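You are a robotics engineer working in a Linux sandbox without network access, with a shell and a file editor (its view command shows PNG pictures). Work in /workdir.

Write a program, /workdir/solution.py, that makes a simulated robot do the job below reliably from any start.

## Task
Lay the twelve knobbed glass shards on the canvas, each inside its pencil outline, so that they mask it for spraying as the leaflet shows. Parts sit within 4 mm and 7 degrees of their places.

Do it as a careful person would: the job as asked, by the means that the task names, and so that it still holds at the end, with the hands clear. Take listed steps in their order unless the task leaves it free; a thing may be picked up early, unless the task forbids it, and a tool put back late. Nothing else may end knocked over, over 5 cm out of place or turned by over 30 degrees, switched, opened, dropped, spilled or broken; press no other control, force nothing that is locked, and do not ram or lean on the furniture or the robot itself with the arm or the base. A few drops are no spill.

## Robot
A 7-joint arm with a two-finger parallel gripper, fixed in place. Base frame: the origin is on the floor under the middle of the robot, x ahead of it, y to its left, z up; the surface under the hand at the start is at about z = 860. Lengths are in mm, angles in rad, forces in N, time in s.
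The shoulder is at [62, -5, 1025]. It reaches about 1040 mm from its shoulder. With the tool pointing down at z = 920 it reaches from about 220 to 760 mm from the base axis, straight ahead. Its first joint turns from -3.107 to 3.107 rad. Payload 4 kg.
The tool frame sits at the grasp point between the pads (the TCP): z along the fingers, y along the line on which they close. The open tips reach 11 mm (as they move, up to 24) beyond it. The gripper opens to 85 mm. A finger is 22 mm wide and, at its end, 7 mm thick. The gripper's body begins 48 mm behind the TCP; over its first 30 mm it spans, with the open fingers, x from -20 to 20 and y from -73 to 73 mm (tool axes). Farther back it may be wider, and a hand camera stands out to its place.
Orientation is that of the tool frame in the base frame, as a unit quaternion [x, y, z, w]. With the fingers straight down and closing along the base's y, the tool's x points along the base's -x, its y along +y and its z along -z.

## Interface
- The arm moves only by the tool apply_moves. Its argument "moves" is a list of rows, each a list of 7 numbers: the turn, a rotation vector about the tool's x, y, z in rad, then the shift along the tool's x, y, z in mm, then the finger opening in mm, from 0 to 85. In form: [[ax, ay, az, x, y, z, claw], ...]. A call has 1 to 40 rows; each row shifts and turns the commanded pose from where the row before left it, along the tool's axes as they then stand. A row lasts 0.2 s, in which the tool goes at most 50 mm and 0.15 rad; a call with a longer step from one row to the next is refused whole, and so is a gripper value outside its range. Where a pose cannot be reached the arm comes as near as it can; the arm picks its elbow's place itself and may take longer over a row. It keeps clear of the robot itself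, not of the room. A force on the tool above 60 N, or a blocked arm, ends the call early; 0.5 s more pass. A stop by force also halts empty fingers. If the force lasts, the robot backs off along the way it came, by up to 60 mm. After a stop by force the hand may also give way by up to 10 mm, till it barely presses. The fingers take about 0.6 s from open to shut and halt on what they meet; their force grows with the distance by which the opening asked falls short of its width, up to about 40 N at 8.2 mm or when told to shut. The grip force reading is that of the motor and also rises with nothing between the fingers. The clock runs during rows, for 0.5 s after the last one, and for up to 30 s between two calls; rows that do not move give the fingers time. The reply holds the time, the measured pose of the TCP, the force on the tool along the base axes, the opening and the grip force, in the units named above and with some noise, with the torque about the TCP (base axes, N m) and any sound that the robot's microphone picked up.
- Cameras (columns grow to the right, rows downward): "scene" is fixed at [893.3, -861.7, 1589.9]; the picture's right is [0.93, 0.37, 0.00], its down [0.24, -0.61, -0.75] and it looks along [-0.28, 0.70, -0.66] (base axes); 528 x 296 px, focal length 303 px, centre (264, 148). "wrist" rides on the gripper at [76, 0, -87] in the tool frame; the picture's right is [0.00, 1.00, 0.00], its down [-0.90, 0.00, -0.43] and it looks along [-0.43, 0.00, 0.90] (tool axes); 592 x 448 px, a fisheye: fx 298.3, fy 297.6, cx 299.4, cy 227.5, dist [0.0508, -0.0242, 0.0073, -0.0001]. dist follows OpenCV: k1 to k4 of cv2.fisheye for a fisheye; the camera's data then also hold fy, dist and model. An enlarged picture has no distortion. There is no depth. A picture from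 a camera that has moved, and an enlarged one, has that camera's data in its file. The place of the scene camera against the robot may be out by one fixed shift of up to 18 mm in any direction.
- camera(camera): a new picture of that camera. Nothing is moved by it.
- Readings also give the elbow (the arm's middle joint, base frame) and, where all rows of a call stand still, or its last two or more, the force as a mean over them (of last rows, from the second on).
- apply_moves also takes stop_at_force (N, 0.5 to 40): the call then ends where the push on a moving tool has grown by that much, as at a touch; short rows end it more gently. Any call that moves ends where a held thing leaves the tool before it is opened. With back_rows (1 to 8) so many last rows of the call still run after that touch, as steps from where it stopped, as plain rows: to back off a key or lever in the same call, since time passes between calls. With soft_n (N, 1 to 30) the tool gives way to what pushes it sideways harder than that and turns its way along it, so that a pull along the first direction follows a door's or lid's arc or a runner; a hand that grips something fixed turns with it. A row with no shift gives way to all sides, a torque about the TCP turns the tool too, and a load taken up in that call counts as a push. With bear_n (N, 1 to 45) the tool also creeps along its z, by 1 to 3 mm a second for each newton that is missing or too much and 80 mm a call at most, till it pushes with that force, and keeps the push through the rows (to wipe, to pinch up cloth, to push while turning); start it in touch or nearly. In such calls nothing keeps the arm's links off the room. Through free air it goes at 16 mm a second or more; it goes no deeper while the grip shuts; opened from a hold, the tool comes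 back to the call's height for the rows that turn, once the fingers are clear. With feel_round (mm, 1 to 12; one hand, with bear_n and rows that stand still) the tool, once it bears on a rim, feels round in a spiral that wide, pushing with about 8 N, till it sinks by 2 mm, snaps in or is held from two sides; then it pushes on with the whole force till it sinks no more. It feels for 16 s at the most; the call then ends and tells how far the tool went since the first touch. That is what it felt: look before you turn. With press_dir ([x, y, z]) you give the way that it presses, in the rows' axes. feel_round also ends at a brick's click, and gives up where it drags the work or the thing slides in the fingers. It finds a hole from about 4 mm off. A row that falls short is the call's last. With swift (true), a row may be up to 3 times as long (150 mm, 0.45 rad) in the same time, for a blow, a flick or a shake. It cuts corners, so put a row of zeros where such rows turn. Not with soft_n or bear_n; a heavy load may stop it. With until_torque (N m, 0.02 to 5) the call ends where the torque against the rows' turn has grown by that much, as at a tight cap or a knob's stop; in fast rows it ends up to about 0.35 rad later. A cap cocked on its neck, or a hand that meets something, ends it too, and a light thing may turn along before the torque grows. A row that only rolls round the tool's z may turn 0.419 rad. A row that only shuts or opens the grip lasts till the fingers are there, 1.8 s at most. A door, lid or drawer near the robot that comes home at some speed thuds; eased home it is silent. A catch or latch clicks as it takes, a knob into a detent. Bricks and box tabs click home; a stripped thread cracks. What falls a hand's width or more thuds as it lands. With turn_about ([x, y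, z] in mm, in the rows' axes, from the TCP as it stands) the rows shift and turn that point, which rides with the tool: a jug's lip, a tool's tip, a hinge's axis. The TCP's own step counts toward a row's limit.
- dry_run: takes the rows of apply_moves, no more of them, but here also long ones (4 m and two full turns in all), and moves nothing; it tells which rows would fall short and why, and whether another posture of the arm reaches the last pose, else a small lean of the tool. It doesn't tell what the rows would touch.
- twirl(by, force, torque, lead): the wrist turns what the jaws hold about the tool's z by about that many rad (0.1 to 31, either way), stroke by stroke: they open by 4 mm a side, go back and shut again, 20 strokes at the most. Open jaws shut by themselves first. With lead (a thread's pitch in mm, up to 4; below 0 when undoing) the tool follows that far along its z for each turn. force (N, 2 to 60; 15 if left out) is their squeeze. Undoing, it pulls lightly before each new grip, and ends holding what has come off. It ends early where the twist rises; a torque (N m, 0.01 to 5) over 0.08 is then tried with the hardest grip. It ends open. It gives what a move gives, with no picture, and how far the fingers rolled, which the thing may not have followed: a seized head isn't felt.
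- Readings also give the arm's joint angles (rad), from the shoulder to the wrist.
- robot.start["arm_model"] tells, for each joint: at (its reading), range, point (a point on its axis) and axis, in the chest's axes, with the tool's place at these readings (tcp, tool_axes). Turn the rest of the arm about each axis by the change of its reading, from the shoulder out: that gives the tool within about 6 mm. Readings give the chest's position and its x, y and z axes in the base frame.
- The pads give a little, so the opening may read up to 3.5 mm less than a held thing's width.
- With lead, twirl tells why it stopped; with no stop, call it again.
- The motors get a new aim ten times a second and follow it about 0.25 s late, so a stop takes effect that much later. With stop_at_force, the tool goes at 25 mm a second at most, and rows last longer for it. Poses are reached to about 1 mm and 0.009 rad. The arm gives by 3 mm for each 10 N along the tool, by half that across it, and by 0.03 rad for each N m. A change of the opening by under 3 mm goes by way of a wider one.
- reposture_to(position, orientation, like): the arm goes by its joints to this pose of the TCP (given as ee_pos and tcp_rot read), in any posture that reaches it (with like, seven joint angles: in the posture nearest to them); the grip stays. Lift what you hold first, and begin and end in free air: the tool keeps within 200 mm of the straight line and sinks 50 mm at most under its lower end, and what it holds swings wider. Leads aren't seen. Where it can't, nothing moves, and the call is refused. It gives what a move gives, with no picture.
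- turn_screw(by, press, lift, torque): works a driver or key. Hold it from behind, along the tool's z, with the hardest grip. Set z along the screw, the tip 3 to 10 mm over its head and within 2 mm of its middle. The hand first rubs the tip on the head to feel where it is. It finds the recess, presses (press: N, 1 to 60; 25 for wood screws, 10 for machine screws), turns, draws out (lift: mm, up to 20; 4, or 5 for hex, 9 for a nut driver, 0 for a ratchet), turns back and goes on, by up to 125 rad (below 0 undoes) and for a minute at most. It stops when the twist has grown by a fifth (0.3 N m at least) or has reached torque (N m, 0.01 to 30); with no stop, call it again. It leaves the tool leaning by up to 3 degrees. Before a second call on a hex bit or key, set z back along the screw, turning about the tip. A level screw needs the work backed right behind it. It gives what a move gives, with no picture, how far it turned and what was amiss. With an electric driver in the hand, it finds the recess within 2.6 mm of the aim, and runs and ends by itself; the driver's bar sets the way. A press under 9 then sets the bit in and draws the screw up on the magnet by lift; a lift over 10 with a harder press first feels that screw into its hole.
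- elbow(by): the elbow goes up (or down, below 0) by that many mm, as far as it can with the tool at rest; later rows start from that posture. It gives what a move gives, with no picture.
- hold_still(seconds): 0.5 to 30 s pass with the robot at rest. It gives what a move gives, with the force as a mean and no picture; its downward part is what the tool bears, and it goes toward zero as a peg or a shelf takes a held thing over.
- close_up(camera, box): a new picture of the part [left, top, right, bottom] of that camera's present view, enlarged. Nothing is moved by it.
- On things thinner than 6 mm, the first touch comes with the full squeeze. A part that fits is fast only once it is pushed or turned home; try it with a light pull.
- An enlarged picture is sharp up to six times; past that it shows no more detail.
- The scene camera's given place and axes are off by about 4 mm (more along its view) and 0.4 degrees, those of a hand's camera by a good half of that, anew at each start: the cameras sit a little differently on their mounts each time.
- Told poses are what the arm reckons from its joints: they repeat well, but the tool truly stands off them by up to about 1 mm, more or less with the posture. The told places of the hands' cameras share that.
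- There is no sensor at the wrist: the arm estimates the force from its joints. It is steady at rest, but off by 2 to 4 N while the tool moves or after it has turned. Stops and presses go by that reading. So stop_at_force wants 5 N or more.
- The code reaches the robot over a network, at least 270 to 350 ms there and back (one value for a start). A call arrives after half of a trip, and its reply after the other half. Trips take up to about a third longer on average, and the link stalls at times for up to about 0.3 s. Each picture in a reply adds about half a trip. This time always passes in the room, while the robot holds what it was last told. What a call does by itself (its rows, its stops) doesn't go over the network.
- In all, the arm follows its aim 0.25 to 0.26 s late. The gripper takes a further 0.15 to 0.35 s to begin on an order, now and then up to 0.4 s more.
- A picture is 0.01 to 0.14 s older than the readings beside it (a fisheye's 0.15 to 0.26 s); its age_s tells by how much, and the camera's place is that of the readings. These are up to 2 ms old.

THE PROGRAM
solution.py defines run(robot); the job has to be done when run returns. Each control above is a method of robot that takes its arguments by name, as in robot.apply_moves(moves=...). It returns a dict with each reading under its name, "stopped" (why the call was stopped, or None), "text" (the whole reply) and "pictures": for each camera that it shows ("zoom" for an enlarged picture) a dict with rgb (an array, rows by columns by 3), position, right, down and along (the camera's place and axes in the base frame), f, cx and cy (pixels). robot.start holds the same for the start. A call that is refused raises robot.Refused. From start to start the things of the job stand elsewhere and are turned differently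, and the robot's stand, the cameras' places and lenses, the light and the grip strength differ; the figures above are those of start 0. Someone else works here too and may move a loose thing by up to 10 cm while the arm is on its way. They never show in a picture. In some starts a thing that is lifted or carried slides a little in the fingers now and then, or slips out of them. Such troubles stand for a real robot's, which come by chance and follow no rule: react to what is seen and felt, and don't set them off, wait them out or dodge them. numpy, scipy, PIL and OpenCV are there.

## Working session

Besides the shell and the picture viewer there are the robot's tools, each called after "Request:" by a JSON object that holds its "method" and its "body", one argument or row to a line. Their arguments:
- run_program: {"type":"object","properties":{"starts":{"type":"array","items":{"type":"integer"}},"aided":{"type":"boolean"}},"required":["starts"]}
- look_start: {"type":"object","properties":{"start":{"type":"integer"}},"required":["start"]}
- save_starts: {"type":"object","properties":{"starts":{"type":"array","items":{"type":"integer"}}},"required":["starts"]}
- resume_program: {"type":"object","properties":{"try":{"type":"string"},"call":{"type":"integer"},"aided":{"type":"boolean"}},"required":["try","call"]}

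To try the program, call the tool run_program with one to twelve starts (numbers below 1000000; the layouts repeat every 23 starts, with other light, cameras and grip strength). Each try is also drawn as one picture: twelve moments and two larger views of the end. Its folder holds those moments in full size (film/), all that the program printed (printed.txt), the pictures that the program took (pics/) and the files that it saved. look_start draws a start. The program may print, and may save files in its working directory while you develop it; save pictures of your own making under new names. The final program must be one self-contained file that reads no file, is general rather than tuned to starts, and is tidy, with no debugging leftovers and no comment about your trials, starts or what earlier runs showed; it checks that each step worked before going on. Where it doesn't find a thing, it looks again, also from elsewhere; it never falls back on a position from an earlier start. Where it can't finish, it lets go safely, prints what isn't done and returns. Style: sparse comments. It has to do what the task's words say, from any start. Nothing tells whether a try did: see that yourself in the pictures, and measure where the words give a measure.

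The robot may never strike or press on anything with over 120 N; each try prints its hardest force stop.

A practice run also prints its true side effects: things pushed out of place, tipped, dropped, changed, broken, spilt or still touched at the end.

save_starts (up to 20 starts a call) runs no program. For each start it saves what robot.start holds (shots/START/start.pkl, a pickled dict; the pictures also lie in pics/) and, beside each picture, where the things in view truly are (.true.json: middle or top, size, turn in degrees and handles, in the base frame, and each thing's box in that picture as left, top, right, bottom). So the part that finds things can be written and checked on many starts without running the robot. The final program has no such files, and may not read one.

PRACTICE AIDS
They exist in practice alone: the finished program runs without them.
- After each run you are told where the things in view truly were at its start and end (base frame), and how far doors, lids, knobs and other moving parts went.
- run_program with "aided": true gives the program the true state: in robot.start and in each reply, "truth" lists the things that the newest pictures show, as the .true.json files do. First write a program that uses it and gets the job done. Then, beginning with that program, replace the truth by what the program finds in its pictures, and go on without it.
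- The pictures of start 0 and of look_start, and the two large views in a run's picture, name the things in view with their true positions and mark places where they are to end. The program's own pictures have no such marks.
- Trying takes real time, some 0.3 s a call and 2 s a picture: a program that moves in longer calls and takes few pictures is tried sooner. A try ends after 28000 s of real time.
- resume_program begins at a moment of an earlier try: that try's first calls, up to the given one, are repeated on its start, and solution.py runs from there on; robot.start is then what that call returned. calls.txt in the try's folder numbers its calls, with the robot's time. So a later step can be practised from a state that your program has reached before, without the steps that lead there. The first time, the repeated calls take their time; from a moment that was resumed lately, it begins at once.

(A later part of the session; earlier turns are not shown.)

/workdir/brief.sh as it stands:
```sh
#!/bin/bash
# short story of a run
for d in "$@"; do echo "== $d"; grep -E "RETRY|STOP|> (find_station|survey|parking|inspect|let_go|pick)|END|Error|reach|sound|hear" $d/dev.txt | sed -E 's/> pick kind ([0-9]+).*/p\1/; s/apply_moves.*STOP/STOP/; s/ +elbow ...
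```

Request:
{"method": "run_program", "body": {
  "starts": [46,47,48,50,51,52,53,54,55,56,59,62]
}}

```text
start 46: the program ran to its end; ended at 560 s after 291 calls; force stops 0; side effects: none; picture: runs/009_start46/film.png
truly, at the start (base frame, mm): knobbed shard middle [524.0, -389.0, 878.0], turned 34.0 degrees; knobbed shard middle [576.0, -523.0, 878.0], turned 58.0 degrees; knobbed shard middle [739.0, -327.0, 874.0], turned 72.0 degrees; knobbed shard middle [476.0, -515.0, 878.0], turned 127.0 degrees; knobbed shard middle [637.0, -323.0, 878.0], turned 84.0 degrees; knobbed shard middle [480.0, -338.0, 878.0], turned 38.0 degrees; knobbed shard middle [654.0, 241.0, 878.0], turned 14.0 degrees; knobbed shard middle [393.0, 205.0, 875.0], turned 155.0 degrees; knobbed shard middle [694.0, 127.0, 877.0], turned -180.0 degrees; knobbed shard middle [518.0, 286.0, 878.0], turned 22.0 degrees; knobbed shard middle [727.0, -40.0, 872.0], turned -55.0 degrees; knobbed shard middle [437.0, 310.0, 879.0], turned 3.0 degrees; shard mask leaflet middle [330.0, -130.0, 993.0], turned 90.0 degrees; penciled canvas middle [565.0, -130.0, 877.0], turned 90.0 degrees; shard board middle [560.0, 175.0, 863.0], turned 90.0 degrees
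truly, at the end (base frame, mm): knobbed shard middle [609.0, -190.0, 904.0], turned 90.0 degrees; knobbed shard middle [604.0, -49.0, 904.0], turned 90.0 degrees; knobbed shard middle [589.0, -217.0, 904.0], turned 90.0 degrees; knobbed shard middle [629.0, -78.0, 904.0], turned 91.0 degrees; knobbed shard middle [579.0, -99.0, 904.0], turned 90.0 degrees; knobbed shard middle [571.0, -170.0, 904.0], turned 91.0 degrees; knobbed shard middle [516.0, -54.0, 904.0], turned 90.0 degrees; knobbed shard middle [510.0, -205.0, 904.0], turned 90.0 degrees; knobbed shard middle [517.0, -122.0, 904.0], turned 89.0 degrees; knobbed shard middle [535.0, -101.0, 904.0], turned 90.0 degrees; knobbed shard middle [535.0, -171.0, 904.0], turned 89.0 degrees; knobbed shard middle [590.0, -110.0, 904.0], turned 89.0 degrees; penciled canvas middle [565.0, -130.0, 877.0], turned 90.0 degrees; shard mask leaflet middle [330.0, -130.0, 993.0], turned 90.0 degrees; shard board middle [560.0, 175.0, 863.0], turned 90.0 degrees; shard board middle [560.0, -435.0, 863.0], turned 90.0 degrees
truly, parts that move: spray nozzle slides from 0 (shut) to 3 (open) mm: -0 at the start, -0 to -0 on the way, -0 at the end
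All twelve shards lie inside their outlines.

start 47: the program ran to its end; ended at 625 s after 327 calls; force stops 0; side effects: none; picture: runs/009_start47/film.png
truly, at the start (base frame, mm): knobbed shard middle [524.0, -389.0, 878.0], turned 34.0 degrees; knobbed shard middle [576.0, -523.0, 878.0], turned 58.0 degrees; knobbed shard middle [653.0, -352.0, 878.0], turned 45.0 degrees; knobbed shard middle [476.0, -515.0, 878.0], turned 127.0 degrees; knobbed shard middle [656.0, -469.0, 878.0], turned 135.0 degrees; knobbed shard middle [363.0, -431.0, 872.0], turned -174.0 degrees; knobbed shard middle [678.0, 210.0, 878.0], turned -169.0 degrees; knobbed shard middle [487.0, 162.0, 878.0], turned 167.0 degrees; knobbed shard middle [663.0, 100.0, 878.0], turned -168.0 degrees; knobbed shard middle [531.0, 317.0, 878.0], turned 129.0 degrees; knobbed shard middle [468.0, 68.0, 878.0], turned 165.0 degrees; knobbed shard middle [419.0, 256.0, 876.0], turned -179.0 degrees; shard mask leaflet middle [330.0, -130.0, 993.0], turned 90.0 degrees; shard board middle [560.0, -435.0, 863.0], turned 90.0 degrees; penciled canvas middle [565.0, -130.0, 877.0], turned 90.0 degrees
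truly, at the end (base frame, mm): knobbed shard middle [610.0, -190.0, 904.0], turned 90.0 degrees; knobbed shard middle [602.0, -49.0, 904.0], turned 90.0 degrees; knobbed shard middle [591.0, -217.0, 904.0], turned 90.0 degrees; knobbed shard middle [630.0, -78.0, 904.0], turned 91.0 degrees; knobbed shard middle [579.0, -99.0, 904.0], turned 89.0 degrees; knobbed shard middle [571.0, -170.0, 904.0], turned 90.0 degrees; knobbed shard middle [516.0, -54.0, 904.0], turned 91.0 degrees; knobbed shard middle [510.0, -205.0, 904.0], turned 90.0 degrees; knobbed shard middle [518.0, -123.0, 904.0], turned 91.0 degrees; knobbed shard middle [536.0, -102.0, 904.0], turned 89.0 degrees; knobbed shard middle [535.0, -172.0, 904.0], turned 90.0 degrees; knobbed shard middle [591.0, -111.0, 904.0], turned 89.0 degrees; penciled canvas middle [565.0, -130.0, 877.0], turned 90.0 degrees; shard mask leaflet middle [330.0, -130.0, 993.0], turned 90.0 degrees; shard board middle [560.0, 175.0, 863.0], turned 90.0 degrees; shard board middle [560.0, -435.0, 863.0], turned 90.0 degrees
truly, parts that move: spray nozzle slides from 0 (shut) to 3 (open) mm: -0 at the start, -0 to -0 on the way, -0 at the end
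All twelve shards lie inside their outlines.

start 48: the program ran to its end; ended at 634 s after 332 calls; force stops 0; side effects: none; picture: runs/009_start48/film.png
truly, at the start (base frame, mm): knobbed shard middle [524.0, -389.0, 878.0], turned 34.0 degrees; knobbed shard middle [576.0, -523.0, 878.0], turned 58.0 degrees; knobbed shard middle [741.0, -225.0, 872.0], turned -20.0 degrees; knobbed shard middle [476.0, -515.0, 878.0], turned 127.0 degrees; knobbed shard middle [714.0, -497.0, 873.0], turned 124.0 degrees; knobbed shard middle [480.0, -338.0, 878.0], turned 38.0 degrees; knobbed shard middle [651.0, 214.0, 878.0], turned -72.0 degrees; knobbed shard middle [714.0, 96.0, 875.0], turned 55.0 degrees; knobbed shard middle [584.0, 92.0, 878.0], turned 68.0 degrees; knobbed shard middle [525.0, 255.0, 878.0], turned 48.0 degrees; knobbed shard middle [478.0, 150.0, 878.0], turned 131.0 degrees; knobbed shard middle [464.0, 249.0, 878.0], turned 111.0 degrees; shard mask leaflet middle [330.0, -130.0, 993.0], turned 90.0 degrees; penciled canvas middle [565.0, -130.0, 877.0], turned 90.0 degrees
truly, at the end (base frame, mm): knobbed shard middle [610.0, -190.0, 904.0], turned 90.0 degrees; knobbed shard middle [601.0, -49.0, 904.0], turned 90.0 degrees; knobbed shard middle [590.0, -217.0, 904.0], turned 90.0 degrees; knobbed shard middle [629.0, -79.0, 904.0], turned 90.0 degrees; knobbed shard middle [579.0, -99.0, 904.0], turned 91.0 degrees; knobbed shard middle [571.0, -170.0, 904.0], turned 93.0 degrees; knobbed shard middle [516.0, -55.0, 904.0], turned 90.0 degrees; knobbed shard middle [511.0, -205.0, 904.0], turned 89.0 degrees; knobbed shard middle [518.0, -123.0, 904.0], turned 90.0 degrees; knobbed shard middle [537.0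, -101.0, 904.0], turned 91.0 degrees; knobbed shard middle [535.0, -172.0, 904.0], turned 91.0 degrees; knobbed shard middle [592.0, -111.0, 904.0], turned 90.0 degrees; penciled canvas middle [565.0, -130.0, 877.0], turned 90.0 degrees; shard mask leaflet middle [330.0, -130.0, 993.0], turned 90.0 degrees; shard board middle [560.0, 175.0, 863.0], turned 90.0 degrees; shard board middle [560.0, -435.0, 863.0], turned 90.0 degrees
truly, parts that move: spray nozzle slides from 0 (shut) to 3 (open) mm: -0 at the start, -0 to -0 on the way, -0 at the end
Trying again: the fingers missed the knob.
All twelve shards lie inside their outlines.

start 50: the program ran to its end; ended at 611 s after 304 calls; force stops 0; side effects: none; picture: runs/009_start50/film.png
truly, at the start (base frame, mm): knobbed shard middle [524.0, -389.0, 878.0], turned 34.0 degrees; knobbed shard middle [576.0, -523.0, 878.0], turned 58.0 degrees; knobbed shard middle [653.0, -352.0, 878.0], turned 45.0 degrees; knobbed shard middle [476.0, -515.0, 878.0], turned 127.0 degrees; knobbed shard middle [731.0, -478.0, 872.0], turned 61.0 degrees; knobbed shard middle [364.0, -419.0, 872.0], turned -107.0 degrees; knobbed shard middle [661.0, 248.0, 878.0], turned 170.0 degrees; knobbed shard middle [364.0, 166.0, 872.0], turned 46.0 degrees; knobbed shard middle [707.0, 90.0, 877.0], turned -62.0 degrees; knobbed shard middle [551.0, 274.0, 878.0], turned 105.0 degrees; knobbed shard middle [468.0, 68.0, 878.0], turned 165.0 degrees; knobbed shard middle [427.0, 303.0, 877.0], turned 6.0 degrees; shard mask leaflet middle [330.0, -130.0, 993.0], turned 90.0 degrees; penciled canvas middle [565.0, -130.0, 877.0], turned 90.0 degrees; shard board middle [560.0, 175.0, 863.0], turned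 90.0 degrees
truly, at the end (base frame, mm): knobbed shard middle [609.0, -190.0, 904.0], turned 90.0 degrees; knobbed shard middle [604.0, -48.0, 904.0], turned 90.0 degrees; knobbed shard middle [589.0, -217.0, 904.0], turned 90.0 degrees; knobbed shard middle [629.0, -78.0, 904.0], turned 89.0 degrees; knobbed shard middle [578.0, -99.0, 904.0], turned 90.0 degrees; knobbed shard middle [571.0, -170.0, 904.0], turned 89.0 degrees; knobbed shard middle [517.0, -54.0, 904.0], turned 90.0 degrees; knobbed shard middle [510.0, -204.0, 904.0], turned 90.0 degrees; knobbed shard middle [519.0, -123.0, 904.0], turned 90.0 degrees; knobbed shard middle [537.0, -101.0, 904.0], turned 89.0 degrees; knobbed shard middle [535.0, -171.0, 904.0], turned 89.0 degrees; knobbed shard middle [591.0, -111.0, 904.0], turned 89.0 degrees; penciled canvas middle [565.0, -130.0, 877.0], turned 90.0 degrees; shard mask leaflet middle [330.0, -130.0, 993.0], turned 90.0 degrees; shard board middle [560.0, 175.0, 863.0], turned 90.0 degrees; shard board middle [560.0, -435.0, 863.0], turned 90.0 degrees
truly, parts that move: spray nozzle slides from 0 (shut) to 3 (open) mm: -0 at the start, -0 to -0 on the way, -0 at the end
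Trying again: the shard is not where it was.
All twelve shards lie inside their outlines.

start 51: the program ran to its end; ended at 546 s after 308 calls; force stops 0; side effects: none; picture: runs/009_start51/film.png
truly, at the start (base frame, mm): knobbed shard middle [524.0, -389.0, 878.0], turned 34.0 degrees; knobbed shard middle [576.0, -523.0, 878.0], turned 58.0 degrees; knobbed shard middle [653.0, -352.0, 878.0], turned 45.0 degrees; knobbed shard middle [476.0, -515.0, 878.0], turned 127.0 degrees; knobbed shard middle [743.0, -497.0, 872.0], turned 101.0 degrees; knobbed shard middle [480.0, -338.0, 878.0], turned 38.0 degrees; knobbed shard middle [687.0, 218.0, 878.0], turned -108.0 degrees; knobbed shard middle [487.0, 162.0, 878.0], turned 167.0 degrees; knobbed shard middle [584.0, 92.0, 878.0], turned 68.0 degrees; knobbed shard middle [554.0, 264.0, 878.0], turned 11.0 degrees; knobbed shard middle [468.0, 68.0, 878.0], turned 165.0 degrees; knobbed shard middle [464.0, 249.0, 878.0], turned 111.0 degrees; shard mask leaflet middle [330.0, -130.0, 993.0], turned 90.0 degrees; penciled canvas middle [565.0, -130.0, 877.0], turned 90.0 degrees; shard board middle [560.0, -435.0, 863.0], turned 90.0 degrees
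truly, at the end (base frame, mm): knobbed shard middle [609.0, -190.0, 904.0], turned 90.0 degrees; knobbed shard middle [603.0, -48.0, 904.0], turned 90.0 degrees; knobbed shard middle [590.0, -217.0, 904.0], turned 90.0 degrees; knobbed shard middle [629.0, -78.0, 904.0], turned 91.0 degrees; knobbed shard middle [579.0, -99.0, 904.0], turned 90.0 degrees; knobbed shard middle [573.0, -171.0, 904.0], turned 91.0 degrees; knobbed shard middle [516.0, -54.0, 904.0], turned 89.0 degrees; knobbed shard middle [511.0, -204.0, 904.0], turned 90.0 degrees; knobbed shard middle [519.0, -121.0, 904.0], turned 90.0 degrees; knobbed shard middle [537.0, -102.0, 904.0], turned 91.0 degrees; knobbed shard middle [535.0, -172.0, 904.0], turned 89.0 degrees; knobbed shard middle [592.0, -112.0, 904.0], turned 90.0 degrees; penciled canvas middle [565.0, -130.0, 877.0], turned 90.0 degrees; shard mask leaflet middle [330.0, -130.0, 993.0], turned 90.0 degrees; shard board middle [560.0, 175.0, 863.0], turned 90.0 degrees; shard board middle [560.0, -435.0, 863.0], turned 90.0 degrees
truly, parts that move: spray nozzle slides from 0 (shut) to 3 (open) mm: -0 at the start, -0 to -0 on the way, -0 at the end
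All twelve shards lie inside their outlines.

start 52: the program ran to its end; ended at 599 s after 319 calls; force stops 0; side effects: none; picture: runs/009_start52/film.png
truly, at the start (base frame, mm): knobbed shard middle [524.0, -389.0, 878.0], turned 34.0 degrees; knobbed shard middle [576.0, -523.0, 878.0], turned 58.0 degrees; knobbed shard middle [653.0, -352.0, 878.0], turned 45.0 degrees; knobbed shard middle [476.0, -515.0, 878.0], turned 127.0 degrees; knobbed shard middle [719.0, -458.0, 873.0], turned 157.0 degrees; knobbed shard middle [480.0, -338.0, 878.0], turned 38.0 degrees; knobbed shard middle [661.0, 242.0, 878.0], turned -78.0 degrees; knobbed shard middle [487.0, 162.0, 878.0], turned 167.0 degrees; knobbed shard middle [584.0, 92.0, 878.0], turned 68.0 degrees; knobbed shard middle [532.0, 304.0, 878.0], turned 68.0 degrees; knobbed shard middle [468.0, 68.0, 878.0], turned 165.0 degrees; knobbed shard middle [424.0, 242.0, 876.0], turned -176.0 degrees; shard mask leaflet middle [330.0, -130.0, 993.0], turned 90.0 degrees; penciled canvas middle [565.0, -130.0, 877.0], turned 90.0 degrees; shard board middle [560.0, 175.0, 863.0], turned 90.0 degrees
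truly, at the end (base frame, mm): knobbed shard middle [609.0, -190.0, 904.0], turned 90.0 degrees; knobbed shard middle [601.0, -48.0, 904.0], turned 90.0 degrees; knobbed shard middle [591.0, -217.0, 904.0], turned 90.0 degrees; knobbed shard middle [629.0, -77.0, 904.0], turned 91.0 degrees; knobbed shard middle [579.0, -98.0, 904.0], turned 90.0 degrees; knobbed shard middle [571.0, -170.0, 904.0], turned 91.0 degrees; knobbed shard middle [517.0, -54.0, 904.0], turned 90.0 degrees; knobbed shard middle [510.0, -205.0, 904.0], turned 90.0 degrees; knobbed shard middle [519.0, -122.0, 904.0], turned 90.0 degrees; knobbed shard middle [536.0, -102.0, 904.0], turned 90.0 degrees; knobbed shard middle [535.0, -172.0, 904.0], turned 89.0 degrees; knobbed shard middle [591.0, -111.0, 904.0], turned 91.0 degrees; penciled canvas middle [565.0, -130.0, 877.0], turned 90.0 degrees; shard mask leaflet middle [330.0, -130.0, 993.0], turned 90.0 degrees; shard board middle [560.0, 175.0, 863.0], turned 90.0 degrees; shard board middle [560.0, -435.0, 863.0], turned 90.0 degrees
truly, parts that move: spray nozzle slides from 0 (shut) to 3 (open) mm: -0 at the start, -0 to -0 on the way, -0 at the end
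All twelve shards lie inside their outlines.

start 53: the program ran to its end; ended at 591 s after 315 calls; force stops 0; side effects: none; picture: runs/009_start53/film.png
truly, at the start (base frame, mm): knobbed shard middle [524.0, -389.0, 878.0], turned 34.0 degrees; knobbed shard middle [576.0, -523.0, 878.0], turned 58.0 degrees; knobbed shard middle [653.0, -352.0, 878.0], turned 45.0 degrees; knobbed shard middle [476.0, -515.0, 878.0], turned 127.0 degrees; knobbed shard middle [700.0, -496.0, 876.0], turned 54.0 degrees; knobbed shard middle [480.0, -338.0, 878.0], turned 38.0 degrees; knobbed shard middle [643.0, 255.0, 878.0], turned 149.0 degrees; knobbed shard middle [449.0, 164.0, 878.0], turned -43.0 degrees; knobbed shard middle [608.0, 85.0, 878.0], turned 118.0 degrees; knobbed shard middle [499.0, 275.0, 878.0], turned 33.0 degrees; knobbed shard middle [740.0, 123.0, 872.0], turned -62.0 degrees; knobbed shard middle [470.0, 63.0, 878.0], turned -76.0 degrees; shard mask leaflet middle [330.0, -130.0, 993.0], turned 90.0 degrees
truly, at the end (base frame, mm): knobbed shard middle [608.0, -190.0, 904.0], turned 90.0 degrees; knobbed shard middle [602.0, -48.0, 904.0], turned 90.0 degrees; knobbed shard middle [590.0, -216.0, 904.0], turned 90.0 degrees; knobbed shard middle [629.0, -78.0, 904.0], turned 90.0 degrees; knobbed shard middle [578.0, -99.0, 904.0], turned 92.0 degrees; knobbed shard middle [572.0, -171.0, 904.0], turned 91.0 degrees; knobbed shard middle [516.0, -54.0, 904.0], turned 90.0 degrees; knobbed shard middle [511.0, -204.0, 904.0], turned 90.0 degrees; knobbed shard middle [518.0, -123.0, 904.0], turned 90.0 degrees; knobbed shard middle [537.0, -101.0, 904.0], turned 91.0 degrees; knobbed shard middle [535.0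, -172.0, 904.0], turned 90.0 degrees; knobbed shard middle [592.0, -112.0, 904.0], turned 89.0 degrees; penciled canvas middle [565.0, -130.0, 877.0], turned 90.0 degrees; shard mask leaflet middle [330.0, -130.0, 993.0], turned 90.0 degrees; shard board middle [560.0, 175.0, 863.0], turned 90.0 degrees; shard board middle [560.0, -435.0, 863.0], turned 90.0 degrees
truly, parts that move: spray nozzle slides from 0 (shut) to 3 (open) mm: -0 at the start, -0 to -0 on the way, -0 at the end
All twelve shards lie inside their outlines.

start 54: the program ran to its end; ended at 559 s after 279 calls; force stops 0; side effects: none; picture: runs/009_start54/film.png
truly, at the start (base frame, mm): knobbed shard middle [524.0, -289.0, 878.0], turned 34.0 degrees; knobbed shard middle [576.0, -423.0, 878.0], turned 58.0 degrees; knobbed shard middle [653.0, -252.0, 878.0], turned 45.0 degrees; knobbed shard middle [476.0, -415.0, 878.0], turned 127.0 degrees; knobbed shard middle [656.0, -369.0, 878.0], turned 135.0 degrees; knobbed shard middle [325.0, -312.0, 872.0], turned -107.0 degrees; knobbed shard middle [649.0, 346.0, 878.0], turned -83.0 degrees; knobbed shard middle [361.0, 323.0, 872.0], turned 117.0 degrees; knobbed shard middle [695.0, 214.0, 877.0], turned -6.0 degrees; knobbed shard middle [473.0, 203.0, 878.0], turned 75.0 degrees; knobbed shard middle [380.0, 225.0, 872.0], turned -6.0 degrees; knobbed shard middle [541.0, 408.0, 878.0], turned 114.0 degrees; shard mask leaflet middle [330.0, -30.0, 993.0], turned 90.0 degrees; shard board middle [560.0, -335.0, 863.0], turned 90.0 degrees
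truly, at the end (base frame, mm): knobbed shard middle [609.0, -90.0, 904.0], turned 90.0 degrees; knobbed shard middle [604.0, 52.0, 904.0], turned 90.0 degrees; knobbed shard middle [590.0, -118.0, 904.0], turned 90.0 degrees; knobbed shard middle [630.0, 22.0, 904.0], turned 90.0 degrees; knobbed shard middle [578.0, 1.0, 904.0], turned 89.0 degrees; knobbed shard middle [571.0, -70.0, 904.0], turned 89.0 degrees; knobbed shard middle [517.0, 46.0, 904.0], turned 91.0 degrees; knobbed shard middle [511.0, -105.0, 904.0], turned 90.0 degrees; knobbed shard middle [518.0, -21.0, 904.0], turned 90.0 degrees; knobbed shard middle [536.0, -1.0, 904.0], turned 90.0 degrees; knobbed shard middle [533.0, -71.0, 904.0], turned 90.0 degrees; knobbed shard middle [591.0, -12.0, 904.0], turned 89.0 degrees; penciled canvas middle [565.0, -30.0, 877.0], turned 90.0 degrees; shard mask leaflet middle [330.0, -30.0, 993.0], turned 90.0 degrees; shard board middle [560.0, 275.0, 863.0], turned 90.0 degrees; shard board middle [560.0, -335.0, 863.0], turned 90.0 degrees
truly, parts that move: spray nozzle slides from 0 (shut) to 3 (open) mm: -0 at the start, -0 to -0 on the way, -0 at the end
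All twelve shards lie inside their outlines.

start 55: the program ran to its end; ended at 625 s after 343 calls; force stops 0; side effects: none; picture: runs/009_start55/film.png
truly, at the start (base frame, mm): knobbed shard middle [540.0, -384.0, 878.0], turned 31.0 degrees; knobbed shard middle [584.0, -521.0, 878.0], turned 55.0 degrees; knobbed shard middle [670.0, -354.0, 878.0], turned 42.0 degrees; knobbed shard middle [485.0, -507.0, 878.0], turned 124.0 degrees; knobbed shard middle [667.0, -471.0, 878.0], turned 132.0 degrees; knobbed shard middle [497.0, -331.0, 878.0], turned 35.0 degrees; knobbed shard middle [679.0, 229.0, 878.0], turned 145.0 degrees; knobbed shard middle [730.0, 107.0, 872.0], turned -84.0 degrees; knobbed shard middle [584.0, 92.0, 878.0], turned 68.0 degrees; knobbed shard middle [581.0, 222.0, 878.0], turned 83.0 degrees; knobbed shard middle [484.0, 139.0, 878.0], turned -176.0 degrees; knobbed shard middle [464.0, 249.0, 878.0], turned 111.0 degrees; shard mask leaflet middle [330.0, -130.0, 993.0], turned 90.0 degrees; penciled canvas middle [565.0, -130.0, 877.0], turned 90.0 degrees
truly, at the end (base frame, mm): knobbed shard middle [609.0, -191.0, 904.0], turned 89.0 degrees; knobbed shard middle [603.0, -49.0, 904.0], turned 89.0 degrees; knobbed shard middle [589.0, -217.0, 904.0], turned 90.0 degrees; knobbed shard middle [630.0, -78.0, 904.0], turned 90.0 degrees; knobbed shard middle [579.0, -99.0, 904.0], turned 90.0 degrees; knobbed shard middle [571.0, -171.0, 904.0], turned 91.0 degrees; knobbed shard middle [516.0, -54.0, 904.0], turned 91.0 degrees; knobbed shard middle [510.0, -204.0, 904.0], turned 90.0 degrees; knobbed shard middle [518.0, -122.0, 904.0], turned 90.0 degrees; knobbed shard middle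 [535.0, -102.0, 904.0], turned 90.0 degrees; knobbed shard middle [535.0, -171.0, 904.0], turned 90.0 degrees; knobbed shard middle [592.0, -112.0, 904.0], turned 90.0 degrees; penciled canvas middle [565.0, -130.0, 877.0], turned 90.0 degrees; shard mask leaflet middle [330.0, -130.0, 993.0], turned 90.0 degrees; shard board middle [560.0, 175.0, 863.0], turned 90.0 degrees; shard board middle [573.0, -432.0, 863.0], turned 87.0 degrees
truly, parts that move: spray nozzle slides from 0 (shut) to 3 (open) mm: -0 at the start, -0 to -0 on the way, -0 at the end
Trying again: the shard is not where it was.
All twelve shards lie inside their outlines.

start 56: the program ran to its end; ended at 552 s after 290 calls; force stops 0; side effects: none; picture: runs/009_start56/film.png
truly, at the start (base frame, mm): knobbed shard middle [524.0, -289.0, 878.0], turned 34.0 degrees; knobbed shard middle [576.0, -423.0, 878.0], turned 58.0 degrees; knobbed shard middle [682.0, -244.0, 878.0], turned 55.0 degrees; knobbed shard middle [476.0, -415.0, 878.0], turned 127.0 degrees; knobbed shard middle [687.0, -392.0, 878.0], turned 7.0 degrees; knobbed shard middle [364.0, -343.0, 872.0], turned -167.0 degrees; knobbed shard middle [605.0, 307.0, 878.0], turned -97.0 degrees; knobbed shard middle [487.0, 262.0, 878.0], turned 167.0 degrees; knobbed shard middle [584.0, 192.0, 878.0], turned 68.0 degrees; knobbed shard middle [701.0, 189.0, 875.0], turned -114.0 degrees; knobbed shard middle [480.0, 170.0, 878.0], turned -46.0 degrees; knobbed shard middle [495.0, 377.0, 878.0], turned -118.0 degrees; shard mask leaflet middle [330.0, -30.0, 993.0], turned 90.0 degrees; penciled canvas middle [565.0, -30.0, 877.0], turned 90.0 degrees; shard board middle [560.0, 275.0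, 863.0], turned 90.0 degrees
truly, at the end (base frame, mm): knobbed shard middle [609.0, -90.0, 904.0], turned 90.0 degrees; knobbed shard middle [603.0, 52.0, 904.0], turned 89.0 degrees; knobbed shard middle [589.0, -117.0, 904.0], turned 90.0 degrees; knobbed shard middle [629.0, 22.0, 904.0], turned 90.0 degrees; knobbed shard middle [578.0, 1.0, 904.0], turned 90.0 degrees; knobbed shard middle [571.0, -71.0, 904.0], turned 89.0 degrees; knobbed shard middle [516.0, 46.0, 904.0], turned 91.0 degrees; knobbed shard middle [510.0, -104.0, 904.0], turned 90.0 degrees; knobbed shard middle [518.0, -22.0, 904.0], turned 89.0 degrees; knobbed shard middle [536.0, -1.0, 904.0], turned 91.0 degrees; knobbed shard middle [534.0, -71.0, 904.0], turned 90.0 degrees; knobbed shard middle [591.0, -12.0, 904.0], turned 90.0 degrees; penciled canvas middle [565.0, -30.0, 877.0], turned 90.0 degrees; shard mask leaflet middle [330.0, -30.0, 993.0], turned 90.0 degrees; shard board middle [560.0, 275.0, 863.0], turned 90.0 degrees; shard board middle [560.0, -335.0, 863.0], turned 90.0 degrees
truly, parts that move: spray nozzle slides from 0 (shut) to 3 (open) mm: -0 at the start, -0 to -0 on the way, -0 at the end
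All twelve shards lie inside their outlines.

start 59: the program ran to its end; ended at 643 s after 328 calls; force stops 0; side effects: none; picture: runs/009_start59/film.png
truly, at the start (base frame, mm): knobbed shard middle [494.0, -359.0, 878.0], turned -81.0 degrees; knobbed shard middle [576.0, -523.0, 878.0], turned 58.0 degrees; knobbed shard middle [734.0, -415.0, 874.0], turned 63.0 degrees; knobbed shard middle [476.0, -515.0, 878.0], turned 126.0 degrees; knobbed shard middle [357.0, -411.0, 872.0], turned 18.0 degrees; knobbed shard middle [733.0, -263.0, 872.0], turned 59.0 degrees; knobbed shard middle [700.0, 258.0, 876.0], turned 150.0 degrees; knobbed shard middle [371.0, 146.0, 872.0], turned -25.0 degrees; knobbed shard middle [584.0, 92.0, 878.0], turned 68.0 degrees; knobbed shard middle [524.0, 281.0, 878.0], turned 132.0 degrees; knobbed shard middle [697.0, 59.0, 876.0], turned -16.0 degrees; knobbed shard middle [685.0, 152.0, 878.0], turned 102.0 degrees; shard mask leaflet middle [330.0, -130.0, 993.0], turned 90.0 degrees; penciled canvas middle [565.0, -130.0, 877.0], turned 90.0 degrees; shard board middle [560.0, -435.0, 863.0], turned 90.0 degrees
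truly, at the end (base frame, mm): knobbed shard middle [609.0, -190.0, 904.0], turned 90.0 degrees; knobbed shard middle [603.0, -49.0, 904.0], turned 90.0 degrees; knobbed shard middle [590.0, -217.0, 904.0], turned 91.0 degrees; knobbed shard middle [630.0, -79.0, 904.0], turned 90.0 degrees; knobbed shard middle [580.0, -99.0, 904.0], turned 90.0 degrees; knobbed shard middle [571.0, -171.0, 904.0], turned 90.0 degrees; knobbed shard middle [515.0, -53.0, 904.0], turned 90.0 degrees; knobbed shard middle [509.0, -205.0, 904.0], turned 90.0 degrees; knobbed shard middle [518.0, -123.0, 904.0], turned 90.0 degrees; knobbed shard middle [535.0, -102.0, 904.0], turned 89.0 degrees; knobbed shard middle [535.0, -172.0, 904.0], turned 90.0 degrees; knobbed shard middle [590.0, -112.0, 904.0], turned 91.0 degrees; penciled canvas middle [565.0, -130.0, 877.0], turned 90.0 degrees; shard mask leaflet middle [330.0, -130.0, 993.0], turned 90.0 degrees; shard board middle [560.0, 175.0, 863.0], turned 90.0 degrees; shard board middle [560.0, -435.0, 863.0], turned 90.0 degrees
truly, parts that move: spray nozzle slides from 0 (shut) to 3 (open) mm: -0 at the start, -0 to -0 on the way, -0 at the end
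All twelve shards lie inside their outlines.

start 62: the program ran to its end; ended at 517 s after 281 calls; force stops 0; side effects: none; picture: runs/009_start62/film.png
truly, at the start (base frame, mm): knobbed shard middle [524.0, -389.0, 878.0], turned 34.0 degrees; knobbed shard middle [576.0, -523.0, 878.0], turned 58.0 degrees; knobbed shard middle [740.0, -361.0, 874.0], turned 69.0 degrees; knobbed shard middle [476.0, -515.0, 878.0], turned 127.0 degrees; knobbed shard middle [730.0, -243.0, 872.0], turned -78.0 degrees; knobbed shard middle [480.0, -338.0, 878.0], turned 38.0 degrees; knobbed shard middle [686.0, 251.0, 878.0], turned 46.0 degrees; knobbed shard middle [701.0, 97.0, 876.0], turned -13.0 degrees; knobbed shard middle [584.0, 92.0, 878.0], turned 68.0 degrees; knobbed shard middle [477.0, 158.0, 878.0], turned -9.0 degrees; knobbed shard middle [468.0, 68.0, 878.0], turned 165.0 degrees; knobbed shard middle [548.0, 289.0, 878.0], turned 27.0 degrees; shard mask leaflet middle [330.0, -130.0, 993.0], turned 90.0 degrees; penciled canvas middle [565.0, -130.0, 877.0], turned 90.0 degrees
truly, at the end (base frame, mm): knobbed shard middle [609.0, -190.0, 904.0], turned 90.0 degrees; knobbed shard middle [603.0, -48.0, 904.0], turned 90.0 degrees; knobbed shard middle [589.0, -217.0, 904.0], turned 90.0 degrees; knobbed shard middle [630.0, -78.0, 904.0], turned 91.0 degrees; knobbed shard middle [580.0, -99.0, 904.0], turned 90.0 degrees; knobbed shard middle [572.0, -170.0, 904.0], turned 89.0 degrees; knobbed shard middle [516.0, -54.0, 904.0], turned 90.0 degrees; knobbed shard middle [510.0, -205.0, 904.0], turned 91.0 degrees; knobbed shard middle [518.0, -122.0, 904.0], turned 90.0 degrees; knobbed shard middle [536.0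, -101.0, 904.0], turned 91.0 degrees; knobbed shard middle [534.0, -171.0, 904.0], turned 89.0 degrees; knobbed shard middle [591.0, -111.0, 904.0], turned 90.0 degrees; penciled canvas middle [565.0, -130.0, 877.0], turned 90.0 degrees; shard mask leaflet middle [330.0, -130.0, 993.0], turned 90.0 degrees; shard board middle [560.0, 175.0, 863.0], turned 90.0 degrees; shard board middle [560.0, -435.0, 863.0], turned 90.0 degrees
truly, parts that move: spray nozzle slides from 0 (shut) to 3 (open) mm: -0 at the start, -0 to -0 on the way, -0 at the end
All twelve shards lie inside their outlines.
```

```bash
cd /workdir; sed -i 's/s\/apply_moves.\*STOP\/STOP\/;/s\/apply_moves.*STOP stopped in (.{30}).*\/STOP \\1\/;/' brief.sh; ./brief.sh runs/009* | sed -E 's/\[[0-9]+\](p[0-9]+|e) /\1 /g; s/\[2\]find_station \[[0-9]+\]survey 0//; s/\([0-9]+, ([0-9.]+)\),?/\1/g'
```

```text
== runs/009_start46
 e p0 p1 p2 e e p3 p4 p5 p5 p6 p7 p8 p9 p10 p11 [287]inspect [291]END [0.5 0.8 1.5 0.1 1.0 0.6 0.4 0.3 1.6 1.3 0.3 0.6] 
least arm: 23
== runs/009_start47
 e p0 p1 e e e e e e e e p2 p3 e e e e e e e p4 p5 p6 p7 e e e e e e p8 p9 p10 p10 p11 [323]inspect [327]END [0.3 1.5 0.7 0.9 1.1 1.1 0.6 1.2 1.7 0.3 1.1 1.1] 
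least arm: 11
== runs/009_start48
 p0 p1 p2 p3 e p4 p5 p6 e e [184]parking kind 7 [ 706.  -494.6  865.8] tilt 11.1 yaw 35.0 p7 p7 p7 p8 p9 p10 [284]RETRY pick the fingers missed the knob [284]RETRY advance the fingers missed the knob [284]let_go p10 [305]inspect p11 [328]inspect [332]END [0.3 0.4 1.7 1.5 511.3 2.0 0.2 0.8 1.7 1.9 0.6 0.8] 
least arm: 22
== runs/009_start50
 e p0 [45]RETRY pick the shard is not where it was [45]RETRY advance the shard is not where it was [45]let_go p0 [69]inspect p1 e e e p2 p3 p4 p5 p6 e e e p7 p8 p9 p10 p11 [300]inspect [304]END [0.6 1.9 1.2 0.7 0.8 2.0 0.3 0.3 1.0 1.0 1.1 0.4] 
least arm: 12
== runs/009_start51
 p0 p1 p2 p3 e e e p4 p5 p6 e e e e [189]parking kind 7 [ 736.  -493.7  864.9] tilt 1.3 yaw 11.2 p7 p7 p8 p9 p10 p11 e [304]inspect [308]END [0.5 2.0 528.9 0.8 2.1 1.9 0.3 1.3 0.5 0.9 0.4 0.5] 
least arm: 17
== runs/009_start52
 p0 p1 p2 p3 e e e e e e e p4 p4 p5 p6 e e p7 e p8 p9 p10 p11 e [315]inspect [319]END [0.8 1.4 1.9 1.2 1.0 1.0 0.8 1.4 1.9 1.2 0.3 0.6] 
least arm: 16
== runs/009_start53
 e p0 p1 p2 e e e e e e e e e e p3 p4 p5 p6 e p7 p8 p9 p10 p11 [303]inspect [311]inspect [315]END [0.8 1.3 0.9 0.2 1.4 1.5 0.3 1.6 0.2 1.7 1.0 0.6] 
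least arm: 14
== runs/009_start54
 p0 p1 p2 p3 e e p4 p5 p6 p7 p8 p9 p10 p11 [275]inspect [279]END [1.4 0.6 0.8 1.0 1.7 1.3 0.7 1.2 0.8 1.2 0.6 0.5] 
least arm: 17
== runs/009_start55
 e p0 e e e [51]RETRY pick the shard is not where it was [51]RETRY advance the shard is not where it was [51]let_go p0 e e e e e [85]inspect p1 p2 p2 p3 e e e e e e e p4 p5 p6 e p7 e p8 p9 p10 p11 [331]inspect [339]inspect [343]END [0.6 0.4 0.7 0.4 0.7 1.3 0.1 0.4 2.2 0.7 0.6 1.1] 
least arm: 12
== runs/009_start56
 p0 p1 p2 p3 e e e e e e e e p4 p5 p6 p7 e e p8 p9 e p10 p11 [286]inspect [290]END [0.6 0.3 0.6 0.9 0.6 0.9 0.5 0.4 0.7 0.8 0.4 0.7] 
least arm: 12
== runs/009_start59
 p0 p1 p2 e p3 e p4 e e e p4 p5 e p6 p7 p8 p9 e e e e e e p10 p11 [324]inspect [328]END [1.9 0.3 0.7 1.0 0.2 0.3 0.5 2.3 0.6 1.7 0.9 0.5] 
least arm: 16
== runs/009_start62
 e p0 p1 p2 p3 e p4 p5 p6 p7 e e e e p8 p9 p10 p11 [277]inspect [281]END [1.5 0.5 0.4 0.3 1.4 1.2 0.9 1.9 0.4 0.7 1.4 0.6] 
least arm: 9
```

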